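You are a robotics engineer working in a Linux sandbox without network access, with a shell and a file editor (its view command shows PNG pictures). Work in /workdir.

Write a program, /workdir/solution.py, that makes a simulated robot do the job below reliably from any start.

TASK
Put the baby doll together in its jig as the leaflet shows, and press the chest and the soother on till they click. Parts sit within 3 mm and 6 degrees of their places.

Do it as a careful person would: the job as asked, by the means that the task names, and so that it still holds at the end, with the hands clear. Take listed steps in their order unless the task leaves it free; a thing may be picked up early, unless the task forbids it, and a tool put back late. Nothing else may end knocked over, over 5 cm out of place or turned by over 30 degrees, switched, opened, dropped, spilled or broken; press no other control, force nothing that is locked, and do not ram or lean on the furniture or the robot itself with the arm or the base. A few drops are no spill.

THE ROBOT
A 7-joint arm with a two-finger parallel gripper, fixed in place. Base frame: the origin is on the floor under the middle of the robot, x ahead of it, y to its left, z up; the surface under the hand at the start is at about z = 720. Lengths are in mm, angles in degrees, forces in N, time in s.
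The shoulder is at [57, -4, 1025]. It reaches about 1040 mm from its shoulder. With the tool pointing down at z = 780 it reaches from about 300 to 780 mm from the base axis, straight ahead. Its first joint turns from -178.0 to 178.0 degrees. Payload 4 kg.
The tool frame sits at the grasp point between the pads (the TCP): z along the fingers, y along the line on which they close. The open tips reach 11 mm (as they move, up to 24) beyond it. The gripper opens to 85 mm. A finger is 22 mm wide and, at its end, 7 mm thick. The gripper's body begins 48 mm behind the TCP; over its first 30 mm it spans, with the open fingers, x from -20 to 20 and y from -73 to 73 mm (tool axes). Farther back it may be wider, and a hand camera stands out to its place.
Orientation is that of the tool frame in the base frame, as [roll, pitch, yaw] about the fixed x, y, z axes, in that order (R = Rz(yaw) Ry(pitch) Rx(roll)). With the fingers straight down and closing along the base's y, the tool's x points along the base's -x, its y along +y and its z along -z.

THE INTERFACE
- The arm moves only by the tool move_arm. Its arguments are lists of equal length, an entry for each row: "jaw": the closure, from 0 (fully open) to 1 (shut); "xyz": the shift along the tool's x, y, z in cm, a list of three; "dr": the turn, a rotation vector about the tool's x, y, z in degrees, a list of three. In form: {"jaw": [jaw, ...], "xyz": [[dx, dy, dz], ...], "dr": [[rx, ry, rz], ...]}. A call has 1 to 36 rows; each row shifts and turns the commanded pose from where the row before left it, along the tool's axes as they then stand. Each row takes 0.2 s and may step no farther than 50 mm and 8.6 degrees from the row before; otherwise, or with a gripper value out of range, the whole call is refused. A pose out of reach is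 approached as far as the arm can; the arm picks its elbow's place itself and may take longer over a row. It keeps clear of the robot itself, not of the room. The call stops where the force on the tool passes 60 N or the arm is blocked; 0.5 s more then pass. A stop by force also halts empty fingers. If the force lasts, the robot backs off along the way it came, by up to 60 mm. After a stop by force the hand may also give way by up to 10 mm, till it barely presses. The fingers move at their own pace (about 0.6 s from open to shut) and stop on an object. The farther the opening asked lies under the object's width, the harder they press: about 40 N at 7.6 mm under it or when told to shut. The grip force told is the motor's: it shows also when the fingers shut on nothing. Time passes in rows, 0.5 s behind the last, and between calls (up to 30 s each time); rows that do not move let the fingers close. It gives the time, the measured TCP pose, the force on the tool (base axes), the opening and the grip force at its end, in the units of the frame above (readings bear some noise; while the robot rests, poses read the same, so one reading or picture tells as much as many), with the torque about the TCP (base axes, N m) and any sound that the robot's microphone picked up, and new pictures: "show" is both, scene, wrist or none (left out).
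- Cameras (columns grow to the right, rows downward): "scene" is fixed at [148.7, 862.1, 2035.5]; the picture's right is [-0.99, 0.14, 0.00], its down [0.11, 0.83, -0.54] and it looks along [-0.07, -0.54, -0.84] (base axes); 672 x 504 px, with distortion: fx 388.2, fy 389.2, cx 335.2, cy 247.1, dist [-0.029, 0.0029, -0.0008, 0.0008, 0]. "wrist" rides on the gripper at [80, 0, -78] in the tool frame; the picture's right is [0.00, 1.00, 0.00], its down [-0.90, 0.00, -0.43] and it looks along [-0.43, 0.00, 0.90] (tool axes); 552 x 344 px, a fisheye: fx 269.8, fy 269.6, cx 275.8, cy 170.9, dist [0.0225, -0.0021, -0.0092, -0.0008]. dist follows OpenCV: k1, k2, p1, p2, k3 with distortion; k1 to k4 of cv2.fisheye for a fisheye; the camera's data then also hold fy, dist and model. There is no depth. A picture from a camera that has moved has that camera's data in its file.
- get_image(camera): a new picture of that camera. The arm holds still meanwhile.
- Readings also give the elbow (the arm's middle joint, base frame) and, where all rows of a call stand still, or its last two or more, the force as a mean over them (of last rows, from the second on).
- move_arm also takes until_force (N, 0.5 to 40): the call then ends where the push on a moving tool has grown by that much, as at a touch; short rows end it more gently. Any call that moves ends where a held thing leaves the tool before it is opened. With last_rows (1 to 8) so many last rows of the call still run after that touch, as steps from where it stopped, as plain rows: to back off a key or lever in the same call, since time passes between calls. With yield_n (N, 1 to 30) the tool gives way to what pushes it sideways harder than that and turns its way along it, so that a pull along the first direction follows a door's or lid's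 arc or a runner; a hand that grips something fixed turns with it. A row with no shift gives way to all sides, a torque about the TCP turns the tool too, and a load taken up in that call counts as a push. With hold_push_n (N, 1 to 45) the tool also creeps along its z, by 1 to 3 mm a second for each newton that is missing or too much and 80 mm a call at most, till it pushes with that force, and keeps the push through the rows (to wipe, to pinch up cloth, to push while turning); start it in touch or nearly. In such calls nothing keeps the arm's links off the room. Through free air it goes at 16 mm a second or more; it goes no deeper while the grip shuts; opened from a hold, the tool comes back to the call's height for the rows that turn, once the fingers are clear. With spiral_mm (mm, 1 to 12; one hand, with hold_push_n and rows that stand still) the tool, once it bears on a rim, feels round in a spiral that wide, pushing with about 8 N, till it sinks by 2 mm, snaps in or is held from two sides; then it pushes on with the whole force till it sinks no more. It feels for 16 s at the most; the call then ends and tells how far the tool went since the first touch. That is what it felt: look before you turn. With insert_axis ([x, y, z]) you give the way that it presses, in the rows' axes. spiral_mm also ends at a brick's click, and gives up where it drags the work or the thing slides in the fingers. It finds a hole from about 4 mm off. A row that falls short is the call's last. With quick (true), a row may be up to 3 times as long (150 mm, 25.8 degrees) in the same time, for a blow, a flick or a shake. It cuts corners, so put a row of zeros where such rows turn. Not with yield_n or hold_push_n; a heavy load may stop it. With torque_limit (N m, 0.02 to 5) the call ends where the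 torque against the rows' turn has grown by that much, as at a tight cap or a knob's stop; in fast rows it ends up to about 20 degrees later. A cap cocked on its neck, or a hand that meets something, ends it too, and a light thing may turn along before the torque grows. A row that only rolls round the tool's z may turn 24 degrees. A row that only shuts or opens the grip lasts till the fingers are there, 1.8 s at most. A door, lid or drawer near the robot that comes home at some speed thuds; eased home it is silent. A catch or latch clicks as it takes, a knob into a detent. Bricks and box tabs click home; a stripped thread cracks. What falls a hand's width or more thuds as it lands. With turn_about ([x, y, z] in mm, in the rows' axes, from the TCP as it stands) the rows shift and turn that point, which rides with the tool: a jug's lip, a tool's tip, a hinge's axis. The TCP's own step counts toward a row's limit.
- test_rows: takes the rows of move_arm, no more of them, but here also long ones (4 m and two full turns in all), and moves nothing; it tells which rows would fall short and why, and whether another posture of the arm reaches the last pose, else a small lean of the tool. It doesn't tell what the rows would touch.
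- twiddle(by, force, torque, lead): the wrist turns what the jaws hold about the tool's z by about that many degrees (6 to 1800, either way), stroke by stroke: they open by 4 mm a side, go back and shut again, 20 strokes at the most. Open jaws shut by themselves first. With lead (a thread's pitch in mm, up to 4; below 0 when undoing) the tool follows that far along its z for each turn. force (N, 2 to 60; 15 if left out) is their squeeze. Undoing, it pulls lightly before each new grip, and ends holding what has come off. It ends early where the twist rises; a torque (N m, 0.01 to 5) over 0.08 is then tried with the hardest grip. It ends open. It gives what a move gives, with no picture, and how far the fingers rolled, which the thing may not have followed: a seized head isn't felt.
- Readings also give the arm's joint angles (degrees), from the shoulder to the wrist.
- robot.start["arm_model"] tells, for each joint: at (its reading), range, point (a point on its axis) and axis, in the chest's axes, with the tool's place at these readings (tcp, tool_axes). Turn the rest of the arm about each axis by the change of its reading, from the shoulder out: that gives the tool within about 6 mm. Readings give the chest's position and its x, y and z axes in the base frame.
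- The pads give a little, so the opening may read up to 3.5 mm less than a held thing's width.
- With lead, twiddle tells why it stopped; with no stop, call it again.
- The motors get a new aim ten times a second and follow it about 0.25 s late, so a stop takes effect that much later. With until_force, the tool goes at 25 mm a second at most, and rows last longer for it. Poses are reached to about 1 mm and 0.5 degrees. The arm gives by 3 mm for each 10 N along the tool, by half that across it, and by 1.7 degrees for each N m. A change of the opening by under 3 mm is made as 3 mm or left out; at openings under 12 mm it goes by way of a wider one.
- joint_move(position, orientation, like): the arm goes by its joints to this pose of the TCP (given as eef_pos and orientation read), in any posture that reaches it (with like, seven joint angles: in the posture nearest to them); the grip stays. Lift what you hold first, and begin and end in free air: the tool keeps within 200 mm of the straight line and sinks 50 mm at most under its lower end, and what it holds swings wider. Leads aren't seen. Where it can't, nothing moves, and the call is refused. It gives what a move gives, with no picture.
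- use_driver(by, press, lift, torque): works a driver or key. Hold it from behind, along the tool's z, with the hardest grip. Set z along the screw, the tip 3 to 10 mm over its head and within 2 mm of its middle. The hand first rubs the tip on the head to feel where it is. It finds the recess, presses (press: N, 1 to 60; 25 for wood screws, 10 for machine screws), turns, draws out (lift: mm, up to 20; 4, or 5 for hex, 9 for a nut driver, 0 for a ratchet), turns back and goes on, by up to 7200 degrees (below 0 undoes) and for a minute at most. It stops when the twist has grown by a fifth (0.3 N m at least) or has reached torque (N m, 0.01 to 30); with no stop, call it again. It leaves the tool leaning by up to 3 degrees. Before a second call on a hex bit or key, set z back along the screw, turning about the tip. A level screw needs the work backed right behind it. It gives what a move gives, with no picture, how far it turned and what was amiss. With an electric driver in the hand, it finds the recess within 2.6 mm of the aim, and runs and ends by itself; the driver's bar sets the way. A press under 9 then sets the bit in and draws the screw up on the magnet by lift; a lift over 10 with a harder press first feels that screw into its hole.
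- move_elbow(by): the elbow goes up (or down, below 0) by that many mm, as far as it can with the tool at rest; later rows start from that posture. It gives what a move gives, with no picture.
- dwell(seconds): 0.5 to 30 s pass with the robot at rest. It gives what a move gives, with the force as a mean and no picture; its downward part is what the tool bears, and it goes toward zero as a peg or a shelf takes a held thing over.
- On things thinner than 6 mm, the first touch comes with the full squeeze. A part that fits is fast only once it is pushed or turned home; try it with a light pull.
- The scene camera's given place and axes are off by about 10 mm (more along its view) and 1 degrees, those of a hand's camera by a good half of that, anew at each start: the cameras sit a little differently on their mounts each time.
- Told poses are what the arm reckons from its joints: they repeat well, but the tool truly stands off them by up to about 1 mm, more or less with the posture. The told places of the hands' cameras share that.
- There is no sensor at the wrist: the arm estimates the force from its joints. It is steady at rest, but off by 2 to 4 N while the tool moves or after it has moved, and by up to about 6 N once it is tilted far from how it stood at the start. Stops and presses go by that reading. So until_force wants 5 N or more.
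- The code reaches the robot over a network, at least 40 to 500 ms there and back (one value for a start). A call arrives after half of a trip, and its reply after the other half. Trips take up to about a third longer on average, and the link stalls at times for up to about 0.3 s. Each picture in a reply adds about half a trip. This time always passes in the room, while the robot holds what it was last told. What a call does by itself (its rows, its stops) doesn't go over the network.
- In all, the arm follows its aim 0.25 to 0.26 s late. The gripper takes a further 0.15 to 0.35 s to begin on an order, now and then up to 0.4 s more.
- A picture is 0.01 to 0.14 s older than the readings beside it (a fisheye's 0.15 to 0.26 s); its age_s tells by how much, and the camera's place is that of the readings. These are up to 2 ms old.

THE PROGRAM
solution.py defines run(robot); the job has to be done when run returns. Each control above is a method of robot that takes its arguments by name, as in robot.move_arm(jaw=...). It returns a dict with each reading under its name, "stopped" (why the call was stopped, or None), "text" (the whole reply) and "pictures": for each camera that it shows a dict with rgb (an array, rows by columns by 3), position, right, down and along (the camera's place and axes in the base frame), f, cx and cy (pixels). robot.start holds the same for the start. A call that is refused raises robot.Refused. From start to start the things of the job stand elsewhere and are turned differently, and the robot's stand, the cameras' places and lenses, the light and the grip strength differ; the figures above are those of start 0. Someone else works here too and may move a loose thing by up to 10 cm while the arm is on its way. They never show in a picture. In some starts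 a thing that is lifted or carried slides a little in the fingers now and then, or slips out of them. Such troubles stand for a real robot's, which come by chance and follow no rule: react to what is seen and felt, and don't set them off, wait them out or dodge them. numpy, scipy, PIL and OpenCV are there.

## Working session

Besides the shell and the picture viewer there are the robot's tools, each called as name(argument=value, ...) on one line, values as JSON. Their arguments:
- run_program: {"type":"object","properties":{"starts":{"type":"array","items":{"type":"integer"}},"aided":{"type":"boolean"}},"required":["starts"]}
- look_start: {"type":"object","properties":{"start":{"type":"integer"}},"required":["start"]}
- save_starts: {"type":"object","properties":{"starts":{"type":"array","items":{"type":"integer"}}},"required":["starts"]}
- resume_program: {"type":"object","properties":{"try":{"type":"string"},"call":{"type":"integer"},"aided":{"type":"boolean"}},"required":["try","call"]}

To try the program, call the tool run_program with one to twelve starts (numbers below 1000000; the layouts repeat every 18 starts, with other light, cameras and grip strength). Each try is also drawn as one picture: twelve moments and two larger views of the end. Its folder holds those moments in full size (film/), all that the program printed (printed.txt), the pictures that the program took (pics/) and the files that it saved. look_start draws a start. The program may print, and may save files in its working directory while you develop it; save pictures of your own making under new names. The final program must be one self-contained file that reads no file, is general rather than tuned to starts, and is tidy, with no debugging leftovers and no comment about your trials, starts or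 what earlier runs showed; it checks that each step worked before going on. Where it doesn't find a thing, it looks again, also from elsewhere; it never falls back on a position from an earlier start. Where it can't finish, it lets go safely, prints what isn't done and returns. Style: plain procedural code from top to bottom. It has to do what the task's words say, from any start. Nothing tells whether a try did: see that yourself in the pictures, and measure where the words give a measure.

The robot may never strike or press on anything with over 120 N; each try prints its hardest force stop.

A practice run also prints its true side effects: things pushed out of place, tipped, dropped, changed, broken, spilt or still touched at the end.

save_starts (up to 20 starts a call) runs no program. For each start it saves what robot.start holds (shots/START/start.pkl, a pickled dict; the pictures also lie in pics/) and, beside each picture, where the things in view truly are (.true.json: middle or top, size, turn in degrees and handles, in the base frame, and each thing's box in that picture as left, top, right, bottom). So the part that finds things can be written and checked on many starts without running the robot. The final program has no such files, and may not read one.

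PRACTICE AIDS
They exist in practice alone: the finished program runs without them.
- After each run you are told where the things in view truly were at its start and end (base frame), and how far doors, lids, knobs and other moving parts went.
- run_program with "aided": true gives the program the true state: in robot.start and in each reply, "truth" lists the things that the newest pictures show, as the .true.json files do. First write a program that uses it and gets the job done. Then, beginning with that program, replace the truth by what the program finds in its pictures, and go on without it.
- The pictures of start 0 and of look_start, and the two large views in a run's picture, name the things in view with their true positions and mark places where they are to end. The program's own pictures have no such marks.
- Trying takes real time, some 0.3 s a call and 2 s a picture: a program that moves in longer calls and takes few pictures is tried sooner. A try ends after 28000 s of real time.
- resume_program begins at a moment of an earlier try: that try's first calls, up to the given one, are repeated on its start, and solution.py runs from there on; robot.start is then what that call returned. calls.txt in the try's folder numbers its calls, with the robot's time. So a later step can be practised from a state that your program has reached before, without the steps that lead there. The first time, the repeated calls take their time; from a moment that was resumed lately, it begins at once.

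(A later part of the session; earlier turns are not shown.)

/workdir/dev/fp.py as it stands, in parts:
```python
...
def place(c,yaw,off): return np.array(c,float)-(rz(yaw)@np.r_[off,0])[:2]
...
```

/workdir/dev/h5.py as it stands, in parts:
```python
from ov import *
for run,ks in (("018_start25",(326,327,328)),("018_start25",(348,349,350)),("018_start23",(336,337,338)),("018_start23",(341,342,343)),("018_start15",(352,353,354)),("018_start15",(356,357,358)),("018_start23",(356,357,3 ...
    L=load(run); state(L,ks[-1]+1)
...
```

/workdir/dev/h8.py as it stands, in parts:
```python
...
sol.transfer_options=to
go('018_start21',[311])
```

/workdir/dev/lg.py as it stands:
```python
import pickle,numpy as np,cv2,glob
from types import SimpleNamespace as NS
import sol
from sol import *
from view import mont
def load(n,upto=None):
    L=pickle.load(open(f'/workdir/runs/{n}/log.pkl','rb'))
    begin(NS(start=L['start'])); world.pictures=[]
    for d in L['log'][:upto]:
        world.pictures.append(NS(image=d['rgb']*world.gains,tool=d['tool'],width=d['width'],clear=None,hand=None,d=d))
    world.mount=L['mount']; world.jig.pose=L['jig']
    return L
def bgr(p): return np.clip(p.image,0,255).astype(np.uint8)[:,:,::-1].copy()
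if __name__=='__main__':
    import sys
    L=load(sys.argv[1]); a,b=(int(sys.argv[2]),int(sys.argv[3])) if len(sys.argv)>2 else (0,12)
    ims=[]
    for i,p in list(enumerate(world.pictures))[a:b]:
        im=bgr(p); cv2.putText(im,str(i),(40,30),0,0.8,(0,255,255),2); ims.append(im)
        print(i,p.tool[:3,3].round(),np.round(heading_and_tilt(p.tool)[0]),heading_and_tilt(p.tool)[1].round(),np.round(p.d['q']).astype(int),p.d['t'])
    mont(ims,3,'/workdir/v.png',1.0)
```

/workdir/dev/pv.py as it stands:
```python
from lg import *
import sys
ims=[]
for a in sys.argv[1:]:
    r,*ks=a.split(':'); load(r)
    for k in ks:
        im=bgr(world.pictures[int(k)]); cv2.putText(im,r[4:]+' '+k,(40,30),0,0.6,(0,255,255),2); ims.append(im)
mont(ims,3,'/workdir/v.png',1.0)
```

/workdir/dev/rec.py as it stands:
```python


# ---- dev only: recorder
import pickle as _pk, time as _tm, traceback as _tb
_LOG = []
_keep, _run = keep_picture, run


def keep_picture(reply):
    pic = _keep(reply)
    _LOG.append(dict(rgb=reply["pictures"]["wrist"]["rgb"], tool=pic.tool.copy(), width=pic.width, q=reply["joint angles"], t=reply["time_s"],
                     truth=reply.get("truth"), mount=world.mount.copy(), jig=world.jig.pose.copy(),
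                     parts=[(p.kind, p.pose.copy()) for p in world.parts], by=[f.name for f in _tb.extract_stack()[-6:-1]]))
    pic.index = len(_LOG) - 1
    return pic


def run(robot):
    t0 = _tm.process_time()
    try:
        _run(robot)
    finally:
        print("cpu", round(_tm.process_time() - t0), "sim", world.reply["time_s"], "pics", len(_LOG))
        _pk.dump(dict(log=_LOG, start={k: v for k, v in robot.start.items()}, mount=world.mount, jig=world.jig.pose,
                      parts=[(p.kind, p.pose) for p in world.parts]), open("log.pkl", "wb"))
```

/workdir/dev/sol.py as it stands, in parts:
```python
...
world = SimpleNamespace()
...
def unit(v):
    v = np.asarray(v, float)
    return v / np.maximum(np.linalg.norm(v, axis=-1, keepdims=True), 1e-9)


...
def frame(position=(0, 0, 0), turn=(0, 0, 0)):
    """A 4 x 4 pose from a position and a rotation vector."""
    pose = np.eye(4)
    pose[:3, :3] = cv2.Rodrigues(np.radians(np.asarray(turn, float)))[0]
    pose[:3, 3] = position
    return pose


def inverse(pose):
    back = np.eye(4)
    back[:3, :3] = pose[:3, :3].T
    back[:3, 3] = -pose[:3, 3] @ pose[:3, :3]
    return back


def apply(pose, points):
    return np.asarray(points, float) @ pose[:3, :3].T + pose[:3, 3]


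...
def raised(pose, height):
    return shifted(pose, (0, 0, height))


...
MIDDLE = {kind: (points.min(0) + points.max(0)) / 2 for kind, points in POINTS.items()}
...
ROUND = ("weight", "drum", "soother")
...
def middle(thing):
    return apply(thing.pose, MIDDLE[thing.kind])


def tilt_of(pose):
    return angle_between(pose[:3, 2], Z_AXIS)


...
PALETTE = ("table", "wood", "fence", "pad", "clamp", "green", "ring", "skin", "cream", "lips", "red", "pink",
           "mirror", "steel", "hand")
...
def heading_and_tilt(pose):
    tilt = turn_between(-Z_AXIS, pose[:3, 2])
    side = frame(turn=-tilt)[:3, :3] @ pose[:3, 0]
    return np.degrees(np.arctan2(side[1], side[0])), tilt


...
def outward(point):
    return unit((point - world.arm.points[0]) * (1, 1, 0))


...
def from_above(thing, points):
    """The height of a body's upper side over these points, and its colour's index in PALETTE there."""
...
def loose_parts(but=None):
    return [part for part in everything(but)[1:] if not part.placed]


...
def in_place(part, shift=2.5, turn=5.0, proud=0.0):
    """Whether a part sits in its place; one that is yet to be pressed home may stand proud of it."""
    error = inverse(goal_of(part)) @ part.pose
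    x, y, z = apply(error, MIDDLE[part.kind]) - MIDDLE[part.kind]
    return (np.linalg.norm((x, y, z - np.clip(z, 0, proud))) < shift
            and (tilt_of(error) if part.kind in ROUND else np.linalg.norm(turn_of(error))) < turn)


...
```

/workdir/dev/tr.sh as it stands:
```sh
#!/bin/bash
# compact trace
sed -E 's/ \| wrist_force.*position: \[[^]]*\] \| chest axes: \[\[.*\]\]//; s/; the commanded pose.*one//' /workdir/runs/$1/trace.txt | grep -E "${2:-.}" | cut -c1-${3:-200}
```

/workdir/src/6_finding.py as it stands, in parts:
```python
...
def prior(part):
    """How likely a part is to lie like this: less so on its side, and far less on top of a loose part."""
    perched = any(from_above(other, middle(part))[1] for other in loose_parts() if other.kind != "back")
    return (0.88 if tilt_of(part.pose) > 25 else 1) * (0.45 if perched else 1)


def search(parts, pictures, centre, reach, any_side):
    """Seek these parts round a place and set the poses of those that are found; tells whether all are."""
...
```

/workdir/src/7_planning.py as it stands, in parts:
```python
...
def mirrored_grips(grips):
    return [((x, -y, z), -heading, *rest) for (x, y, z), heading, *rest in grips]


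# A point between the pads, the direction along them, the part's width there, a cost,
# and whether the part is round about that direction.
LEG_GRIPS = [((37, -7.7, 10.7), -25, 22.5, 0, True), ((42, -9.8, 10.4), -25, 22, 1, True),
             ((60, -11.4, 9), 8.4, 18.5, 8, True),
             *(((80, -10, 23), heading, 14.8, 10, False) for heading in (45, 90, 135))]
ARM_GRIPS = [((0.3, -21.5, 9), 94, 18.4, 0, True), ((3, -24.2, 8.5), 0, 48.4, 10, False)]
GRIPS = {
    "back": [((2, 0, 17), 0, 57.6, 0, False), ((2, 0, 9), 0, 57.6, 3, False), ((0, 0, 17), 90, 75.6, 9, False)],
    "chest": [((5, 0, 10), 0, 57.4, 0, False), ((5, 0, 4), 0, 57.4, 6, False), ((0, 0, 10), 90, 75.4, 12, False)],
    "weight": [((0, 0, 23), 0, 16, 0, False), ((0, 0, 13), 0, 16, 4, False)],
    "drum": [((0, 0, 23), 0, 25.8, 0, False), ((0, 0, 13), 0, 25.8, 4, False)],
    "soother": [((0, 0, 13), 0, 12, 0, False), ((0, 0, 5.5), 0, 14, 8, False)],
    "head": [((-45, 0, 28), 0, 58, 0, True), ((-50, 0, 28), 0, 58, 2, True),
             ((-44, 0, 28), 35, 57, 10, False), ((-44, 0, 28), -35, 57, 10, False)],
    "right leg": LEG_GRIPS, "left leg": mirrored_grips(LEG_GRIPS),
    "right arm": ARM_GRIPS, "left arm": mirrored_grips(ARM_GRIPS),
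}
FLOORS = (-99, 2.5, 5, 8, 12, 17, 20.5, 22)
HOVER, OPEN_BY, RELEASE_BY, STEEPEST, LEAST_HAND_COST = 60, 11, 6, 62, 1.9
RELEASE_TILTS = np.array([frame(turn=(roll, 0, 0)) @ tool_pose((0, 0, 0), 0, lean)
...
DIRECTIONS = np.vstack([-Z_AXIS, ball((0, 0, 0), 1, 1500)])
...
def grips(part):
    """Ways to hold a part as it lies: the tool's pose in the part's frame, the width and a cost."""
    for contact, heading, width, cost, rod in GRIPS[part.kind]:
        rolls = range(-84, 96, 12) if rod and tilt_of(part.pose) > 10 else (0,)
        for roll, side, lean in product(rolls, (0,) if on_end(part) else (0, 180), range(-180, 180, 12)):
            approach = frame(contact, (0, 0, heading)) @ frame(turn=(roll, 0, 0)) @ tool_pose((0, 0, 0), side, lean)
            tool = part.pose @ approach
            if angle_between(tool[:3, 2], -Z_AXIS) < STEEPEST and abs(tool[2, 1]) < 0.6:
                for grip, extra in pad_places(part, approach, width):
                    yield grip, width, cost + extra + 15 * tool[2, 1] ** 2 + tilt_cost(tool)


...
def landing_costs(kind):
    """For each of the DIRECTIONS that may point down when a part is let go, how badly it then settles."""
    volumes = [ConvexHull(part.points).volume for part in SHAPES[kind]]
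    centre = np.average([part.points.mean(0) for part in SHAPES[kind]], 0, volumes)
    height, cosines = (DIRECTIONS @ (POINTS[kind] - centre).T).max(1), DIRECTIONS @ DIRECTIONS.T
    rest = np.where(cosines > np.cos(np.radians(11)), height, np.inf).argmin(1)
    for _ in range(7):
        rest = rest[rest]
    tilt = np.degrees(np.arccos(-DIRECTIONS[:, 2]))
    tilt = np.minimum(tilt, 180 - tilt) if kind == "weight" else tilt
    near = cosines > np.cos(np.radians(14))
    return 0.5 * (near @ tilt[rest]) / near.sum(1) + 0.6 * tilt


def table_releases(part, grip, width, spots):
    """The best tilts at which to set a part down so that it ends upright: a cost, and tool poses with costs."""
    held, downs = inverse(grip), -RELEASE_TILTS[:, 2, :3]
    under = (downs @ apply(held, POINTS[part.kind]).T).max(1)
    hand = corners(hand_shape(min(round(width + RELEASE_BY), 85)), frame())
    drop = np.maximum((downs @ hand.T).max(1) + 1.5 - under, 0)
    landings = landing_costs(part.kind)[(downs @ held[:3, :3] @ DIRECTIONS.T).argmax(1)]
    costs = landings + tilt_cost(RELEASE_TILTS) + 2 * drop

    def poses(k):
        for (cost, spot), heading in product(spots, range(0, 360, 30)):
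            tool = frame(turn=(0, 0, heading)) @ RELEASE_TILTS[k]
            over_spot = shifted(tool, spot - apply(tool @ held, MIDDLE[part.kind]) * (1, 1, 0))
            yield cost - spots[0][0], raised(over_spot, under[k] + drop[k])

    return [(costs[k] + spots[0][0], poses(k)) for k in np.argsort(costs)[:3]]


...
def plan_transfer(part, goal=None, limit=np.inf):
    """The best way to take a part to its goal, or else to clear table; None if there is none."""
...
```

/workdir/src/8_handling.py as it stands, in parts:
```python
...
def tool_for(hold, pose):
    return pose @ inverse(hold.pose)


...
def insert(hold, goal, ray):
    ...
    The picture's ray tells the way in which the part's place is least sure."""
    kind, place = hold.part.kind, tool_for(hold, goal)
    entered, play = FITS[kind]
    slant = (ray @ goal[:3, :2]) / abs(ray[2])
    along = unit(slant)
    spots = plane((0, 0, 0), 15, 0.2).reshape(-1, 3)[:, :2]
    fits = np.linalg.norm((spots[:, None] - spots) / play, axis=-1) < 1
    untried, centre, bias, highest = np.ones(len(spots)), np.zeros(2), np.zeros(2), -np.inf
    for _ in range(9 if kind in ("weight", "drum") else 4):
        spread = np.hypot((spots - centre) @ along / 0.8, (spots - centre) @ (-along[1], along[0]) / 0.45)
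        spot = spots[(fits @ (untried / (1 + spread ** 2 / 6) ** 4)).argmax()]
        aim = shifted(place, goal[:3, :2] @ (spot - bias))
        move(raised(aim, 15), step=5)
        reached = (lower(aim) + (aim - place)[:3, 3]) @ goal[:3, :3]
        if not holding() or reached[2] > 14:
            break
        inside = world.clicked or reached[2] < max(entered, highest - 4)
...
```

```bash
cd /workdir; python3 - <<'E'
def sub(f,a,b):
    s=open(f).read(); assert s.count(a)==1,(f,a,s.count(a)); open(f,'w').write(s.replace(a,b))
f='src/7_planning.py'
s=open(f).read()
a=s.index('# A point between the pads'); b=s.index('FLOORS =')
s=s[:a]+'''# A point between the pads, the direction along them, the part's width there, a cost,
# and the angles by which the hand may be rolled about that direction.
SIDES, ENDS, ALL_ROUND = (0,), (90,), range(-84, 96, 12)
LEG_GRIPS = [((37, -7.7, 10.7), -25, 22.5, 0, ALL_ROUND), ((42, -9.8, 10.4), -25, 22, 1, ALL_ROUND),
             ((60, -11.4, 9), 8.4, 18.5, 8, ALL_ROUND),
             *(((80, -10, 23), heading, 14.8, 10, SIDES) for heading in (45, 90, 135))]
ARM_GRIPS = [((0.3, -21.5, 9), 94, 18.4, 0, ALL_ROUND), ((3, -24.2, 8.5), 0, 48.4, 10, SIDES)]
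GRIPS = {
    "back": [((2, 0, 17), 0, 57.6, 0, SIDES), ((2, 0, 9), 0, 57.6, 3, SIDES), ((0, 0, 17), 90, 75.6, 9, SIDES)],
    "chest": [((5, 0, 10), 0, 57.4, 0, SIDES), ((5, 0, 4), 0, 57.4, 6, SIDES), ((0, 0, 10), 90, 75.4, 12, SIDES)],
    "weight": [((0, 0, 23), 0, 16, 0, SIDES), ((0, 0, 13), 0, 16, 4, SIDES), ((2, 0, 13), 0, 26, 4, ENDS)],
    "drum": [((0, 0, 23), 0, 25.8, 0, SIDES), ((0, 0, 13), 0, 25.8, 4, SIDES), ((4, 0, 13), 0, 26, 4, ENDS)],
    "soother": [((0, 0, 13), 0, 12, 0, SIDES), ((0, 0, 5.5), 0, 14, 8, SIDES), ((0, 0, 8), 0, 16, 12, ENDS)],
    "head": [((-45, 0, 28), 0, 58, 0, ALL_ROUND), ((-50, 0, 28), 0, 58, 2, ALL_ROUND),
             ((-44, 0, 28), 35, 57, 10, SIDES), ((-44, 0, 28), -35, 57, 10, SIDES)],
    "right leg": LEG_GRIPS, "left leg": mirrored_grips(LEG_GRIPS),
    "right arm": ARM_GRIPS, "left arm": mirrored_grips(ARM_GRIPS),
}
'''+s[b:]
open(f,'w').write(s)
sub(f,'''    for contact, heading, width, cost, rod in GRIPS[part.kind]:
        rolls = range(-84, 96, 12) if rod and tilt_of(part.pose) > 10 else (0,)
''','''    for contact, heading, width, cost, rolls in GRIPS[part.kind]:
        rolls = SIDES if rolls is ALL_ROUND and tilt_of(part.pose) < 10 else rolls
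''')
sub(f,'''    """For each of the DIRECTIONS that may point down when a part is let go, how badly it then settles."""
''','''    """For each of the DIRECTIONS that may point down when a part is let go, how badly it then settles.

    The soother stands only if it is set down quite upright; else it tumbles."""
    tilt = np.degrees(np.arccos(-DIRECTIONS[:, 2]))
    if kind == "soother":
        return (tilt > 1) * 50 + (tilt > 125) * 50
''')
sub(f,'''    tilt = np.degrees(np.arccos(-DIRECTIONS[:, 2]))
    tilt = np.minimum(tilt, 180 - tilt) if kind''','''    tilt = np.minimum(tilt, 180 - tilt) if kind''')
sub(f,'''    """The best tilts at which to set a part down so that it ends upright: a cost, and tool poses with costs."""
''','''    """The best tilts at which to set a part down so that it ends upright: a cost, and tool poses with costs.

    A part that will end on its side is best left with its top towards the robot, for the next grip."""
''')
sub(f,'''            yield cost - spots[0][0], raised(over_spot, under[k] + drop[k])
''','''            facing = 6 * (1 + unit((tool @ held)[:2, 2]) @ outward(spot)[:2]) * (landings[k] > 40)
            yield cost - spots[0][0] + facing, raised(over_spot, under[k] + drop[k])
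''')
sub('src/6_finding.py','''    """How likely a part is to lie like this: less so on its side, and far less on top of a loose part."""
    perched = any(from_above(other, middle(part))[1] for other in loose_parts() if other.kind != "back")
''','''    """How likely a part is to lie like this: less so on its side, and far less on a loose part or a clamp."""
    perched = (any(from_above(other, middle(part))[1] for other in loose_parts() if other.kind != "back")
               or from_above(world.jig, middle(part))[1] == PALETTE.index("clamp"))
''')
sub('src/8_handling.py','''range(9 if kind in ("weight", "drum") else 4)''','''range(9 if kind in ROUND else 4)''')
E
dev/build.sh dev/rec.py dev/trace.py; cd dev; cat > h10.py <<'E'
from lg import *
import sys,time,sol
def at(run,n,kind,k=None):
    L=load(run); pics=world.pictures; d=L['log'][n+1]; world.mount=d['mount']; world.jig.pose=d['jig']
    for p,(_,pose) in zip(world.parts,d['parts']): p.pose=pose.copy(); p.known=True
    for p in world.parts: p.placed=in_place(p,5,15,4)
    world.pictures=pics[1:n+1]; world.views=pics[n-2:n+1]
    world.reply=dict(world.reply); world.reply['joint angles']=L['log'][n]['q']; world.aim=L['log'][n]['tool']
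    return min((p for p in world.parts if p.kind==kind and not p.placed),key=lambda p:np.linalg.norm(middle(p)-L['log'][n]['tool'][:3,3])),L
def desc(pl):
    if not pl: return 'None'
    pick=tool_for(pl.hold,pl.hold.part.pose); place=tool_for(pl.hold,pl.goal)
    return f"pick {pick[:3,3].round()} h{heading_and_tilt(pick)[0]:.0f} t{180-tilt_of(pick):.0f} w{pl.hold.width} grip {inverse(pl.hold.pose)[:3,3].round()} place {place[:3,3].round()} t{180-tilt_of(place):.0f} parttilt {tilt_of(pl.goal):.0f} out {unit(pl.goal[:2,2])@outward(place[:3,3])[:2]:.1f}"
if __name__=='__main__':
    for run,n,kind in (('020_start112',85,'weight'),('020_start21',215,'soother'),('020_start113',196,'soother'),('020_start113',224,'soother'),('020_start115',224,'soother'),('020_start115',52,'weight'),('018_start23',343,'soother'),('018_start21',311,'soother'),('019_start101',68,'drum')):
        p,_=at(run,n,kind); t=time.time(); print(run,n,kind,round(tilt_of(p.pose)),desc(plan_transfer(p)),round(time.time()-t),flush=True)
    for run,n,reach in (('020_start117',66,240),('020_start117',69,130),('020_start115',69,130)):
        p,L=at(run,n,'weight'); c=[apply(L['log'][k]['parts'][world.parts.index(p)][1],MIDDLE['weight']) for k in (n,)][0]
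        c={66:np.array((540,70,750.)),69:c}[n] if '117' in run else np.array((676,-154,750.))
        print(run,n,search([p],world.views,c,reach,True),middle(p).round(),round(tilt_of(p.pose)),[t['centre'] for t in L['log'][n]['truth'] if 'weight' in t['name']])
E
python3 h10.py
```

```text
2044 solution.py
020_start112 85 weight 96 pick [666. -19. 768.] h-88 t9 w26 grip [25. -2. 13.] place [ 538. -253.  754.] t36 parttilt 126 out -1.0 5
020_start21 215 soother 99 pick [718.  13. 754.] h-21 t11 w16 grip [23. -1.  8.] place [ 591. -159.  750.] t0 parttilt 90 out -1.0 11
020_start113 196 soother 97 pick [512.  29. 747.] h6 t1 w12 grip [20. -0. 11.] place [515. -90. 747.] t0 parttilt 96 out -1.0 12
020_start113 224 soother 99 pick [624. 298. 747.] h32 t3 w12 grip [21. -0. 11.] place [618. 286. 747.] t0 parttilt 96 out -0.8 15
020_start115 224 soother 98 pick [ 612. -149.  747.] h-149 t2 w12 grip [20. -0. 11.] place [ 596. -158.  747.] t0 parttilt 96 out -1.0 14
020_start115 52 weight 90 pick [576.  -6. 753.] h1 t30 w16 grip [20.  0. 35.] place [ 528. -217.  760.] t48 parttilt 12 out -0.1 4
018_start23 343 soother 176 pick [ 460. -195.  752.] h-0 t20 w14 grip [  9.  -0. -14.] place [ 505. -190.  748.] t36 parttilt 120 out -0.9 16
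018_start21 311 soother 101 pick [ 731. -108.  746.] h90 t5 w12 grip [21. -0. 11.] place [ 635. -190.  747.] t0 parttilt 96 out -0.9 19
019_start101 68 drum 90 pick [688. -99. 746.] h94 t42 w25.8 grip [13.  0. 34.] place [ 520. -167.  754.] t48 parttilt 0 out 0.0 4Traceback (most recent call last):
  File "/workdir/dev/h10.py", line 18, in <module>
    p,L=at(run,n,'weight'); c=[apply(L['log'][k]['parts'][world.parts.index(p)][1],MIDDLE['weight']) for k in (n,)][0]
                                                          ~~~~~~~~~~~~~~~~~^^^
ValueError: The truth value of an array with more than one element is ambiguous. Use a.any() or a.all()
```

```bash
cd /workdir/dev; cat > h11.py <<'E'
from h10 import *
for run,n,reach,c in (('020_start117',66,240,(540,70,750.)),('020_start117',69,130,(659,-46,730.)),('020_start115',69,130,(676,-154,750.))):
    p,L=at(run,n,'weight'); c=np.array(c)
    p=[q for q in world.parts if q.kind=='weight' and not q.placed][0]; p.pose=frame(c)
    print(run,n,search([p],world.views,c,reach,True),middle(p).round(),round(tilt_of(p.pose)),[t['centre'] for t in L['log'][n]['truth'] if 'weight' in t['name']])
E
python3 h11.py; python3 pv.py 020_start117:64:65:66 020_start115:67:68:69 020_start116:174:175:176; dev=1; ../dev/tr.sh 020_start116 "PLAN|PICK|SEARCH|send|DROP|failed|EXAM" 170 | awk '/DROP soother/{f=1} f' | head -20
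```

```text
020_start117 66 True [393.  26. 726.] 91 [[393.0, 27.0, 728.0], [670.0, 78.0, 749.0]]
020_start117 69 False [659. -46. 743.] 0 [[393.0, 27.0, 728.0], [670.0, 78.0, 749.0]]
020_start115 69 True [ 655. -218.  733.] 0 [[670.0, 28.0, 749.0], [688.0, -125.0, 728.0]]
[1228 p183] DROP soother [630.0, -33.0, 797.0]
[1245 p186] SEARCH 130 True False 2s soother False t0 ERR [272.8, -78.0, 69.3] yaw  truetilt 180
[1257 p189] SEARCH 240 True False 7s soother False t0 ERR [272.8, -78.0, 69.3] yaw  truetilt 180
[1285 p195] SEARCH 480 False True 2s soother True t2 
[1295 p197] EXAM soother True level at [356.0, 44.0, 728.0] tilt 0
[1311 p201] EXAM soother True level at [357.0, 44.0, 728.0] tilt 0
[1311 p201] PLAN soother doll 2.2s cost 0 pick [357.0, 44.0, 753.0] h90 t0 grip [0.0, 0.0, 32.7] place [659.0, -1.0, 811.0] h90 t1 parttilt 1
[1329 p202] PICK soother False w 22.7 f 0.1
[1341 p205] SEARCH 130 True True 3s soother True t178 ERR [-0.8, 0.0, 1.1] yaw  truetilt 180
[1341 p205] EXAM soother True  at [357.0, 44.0, 729.0] tilt 178
[1365 p210] SEARCH 130 True True 3s soother True t175 ERR [-0.7, -0.1, 0.7] yaw  truetilt 180
[1365 p210] EXAM soother True  at [357.0, 44.0, 729.0] tilt 174
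[1365 p210] PLAN soother doll 0.7s None
[1365 p210] PLAN soother aside 1.2s cost 0 pick [372.0, 32.0, 744.0] h132 t61 grip [18.6, -0.0, -7.6] place [505.0, 119.0, 747.0] h150 t36 parttilt 84
[1382 p211] PICK soother True w 13.4 f 29.9
[1389 p211]   send lower STOP stopped in row 6: the held thing left the tool; the commande [] at [505.0, 119.0, 761.0] F [-0.4, -0.9, -2.1] w 0.0
[1404 p214] SEARCH 130 True True 3s soother True t97 ERR [-0.4, 0.7, -0.6] yaw  truetilt 98
[1404 p214] EXAM soother True  at [502.0, 97.0, 726.0] tilt 98
[1427 p219] SEARCH 130 True True 3s soother True t97 ERR [-0.5, 0.9, -0.7] yaw  truetilt 98
[1427 p219] EXAM soother True  at [502.0, 97.0, 726.0] tilt 97
```

View /workdir/v.png

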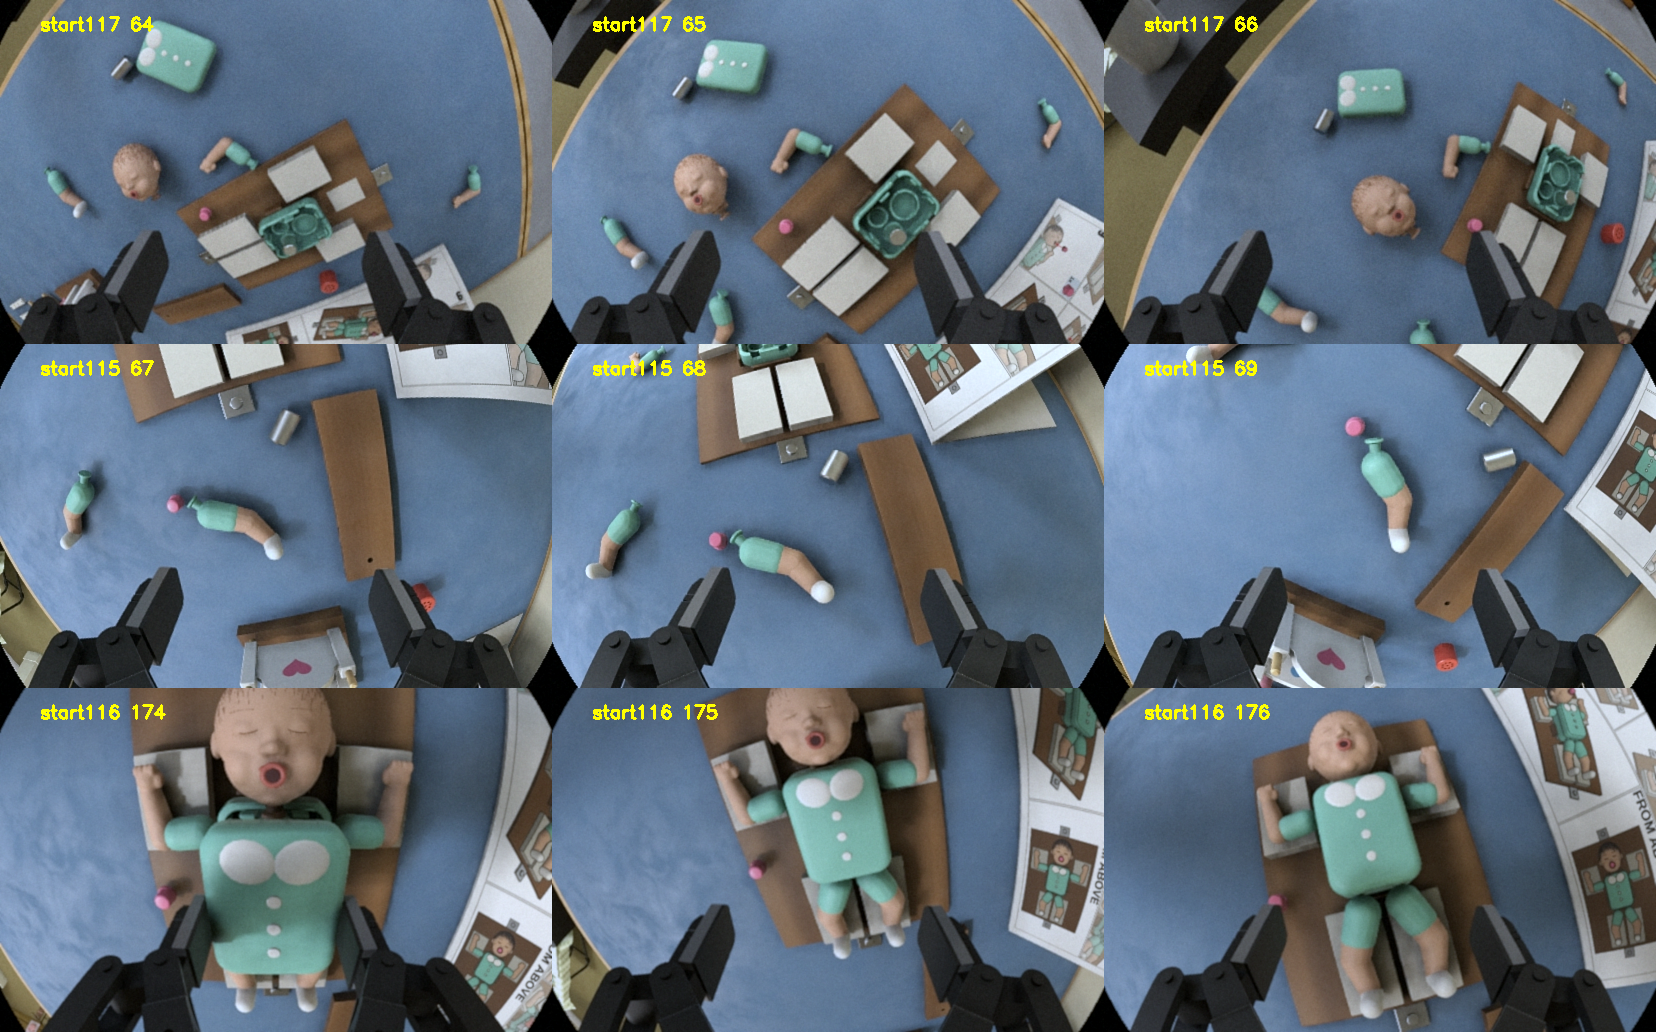

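```bash
cd /workdir; ls; ls src dev runs; wc -l src/*.py; cat dev/build.sh; cat dev/drop.py
```

```text
__pycache__
dev
pics
runs
shots
solution.py
src
src_old
start0
v.png
v1.png
dev:
arm.pkl
back.pkl
base.py
build.sh
cf.py
chest.pkl
d1.py
d2.py
d3.py
d4.py
d5.py
d6.py
d7.py
d8.py
d9.py
drop.py
e1.py
e2.py
e3.py
e4.py
e5.py
e6.py
f1.py
f2.py
f3.py
ff.py
fh.py
fj.py
fp.py
fq.py
g1.py
geo.py
h1.py
h10.py
h11.py
h2.py
h3.py
h4.py
h5.py
h6.py
h7.py
h8.py
h9.py
head.pkl
jig0.pkl
jig1.pkl
kin.py
leg.pkl
lg.py
m1.py
m2.py
m3.py
ov.py
pv.py
r1.py
rec.py
seed.py
sm.sh
sol.py
t1.py
t2.py
t3.py
t4.py
t5.py
t6.py
t7.py
t8.py
t9.py
tr.sh
trace.py
view.py

runs:
002_start1
003_start0
004_start0
005_start0
005_start15
006_start0
007_start0
007_start17
007_start9
008_start0
009_start18
010_start0
010_start3
011_start3
012_start19
012_start20
012_start21
012_start22
012_start23
012_start24
012_start25
012_start26
012_start27
013_start28
013_start29
013_start30
013_start31
013_start32
013_start33
013_start34
013_start35
013_start36
014_start0
014_start14
015_start1
015_start11
015_start14
015_start16
015_start17
015_start4
016_start1
016_start10
016_start12
016_start13
016_start17
016_start2
016_start3
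016_start5
016_start6
016_start7
016_start8
016_start9
017_start1
017_start15
017_start19
018_start15
018_start21
018_start23
018_start25
019_start100
019_start101
019_start102
019_start103
019_start104
019_start105
019_start106
019_start107
019_start108
019_start109
019_start110
019_start111
020_start112
020_start113
020_start114
020_start115
020_start116
020_start117
020_start21
020_start25

src:
1_shapes.py
2_vision.py
3_motion.py
4_space.py
5_looking.py
6_finding.py
7_planning.py
8_handling.py
9_run.py
  265 src/1_shapes.py
  298 src/2_vision.py
  240 src/3_motion.py
  115 src/4_space.py
  127 src/5_looking.py
  245 src/6_finding.py
  264 src/7_planning.py
  232 src/8_handling.py
  172 src/9_run.py
 1958 total
#!/bin/bash
# usage: build.sh [extra dev files...]
cd /workdir; cat src/*.py > dev/sol.py; cat src/*.py "$@" > solution.py; python3 -m py_compile solution.py && wc -l solution.py


# ---- dev only: lets each part fall once on its way
_carry, _dropped = carry, set()
_KINDS = ("soother", "drum", "weight")
def carry(hold, goal):
    rng = np.random.default_rng(int(abs(world.lens["f"] * 1e3)) + len(_dropped))
    if id(hold.part) in _dropped or (_KINDS and hold.part.kind not in _KINDS):
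        return _carry(hold, goal)
    _dropped.add(id(hold.part))
    path = carry_path(hold, world.aim, tool_for(hold, goal), joints_now())
    if path is None:
        return False
    send(path[:int(rng.uniform(0.15, 0.95) * len(path)) + 1])
    jaw = world.jaw
    _say("DROP", hold.part.kind, _r(apply(tool_now() @ hold.pose, MIDDLE[hold.part.kind]), 0))
    set_opening(min(hold.width + 5, 85)); set_opening(85 * (1 - jaw))
    return False
```

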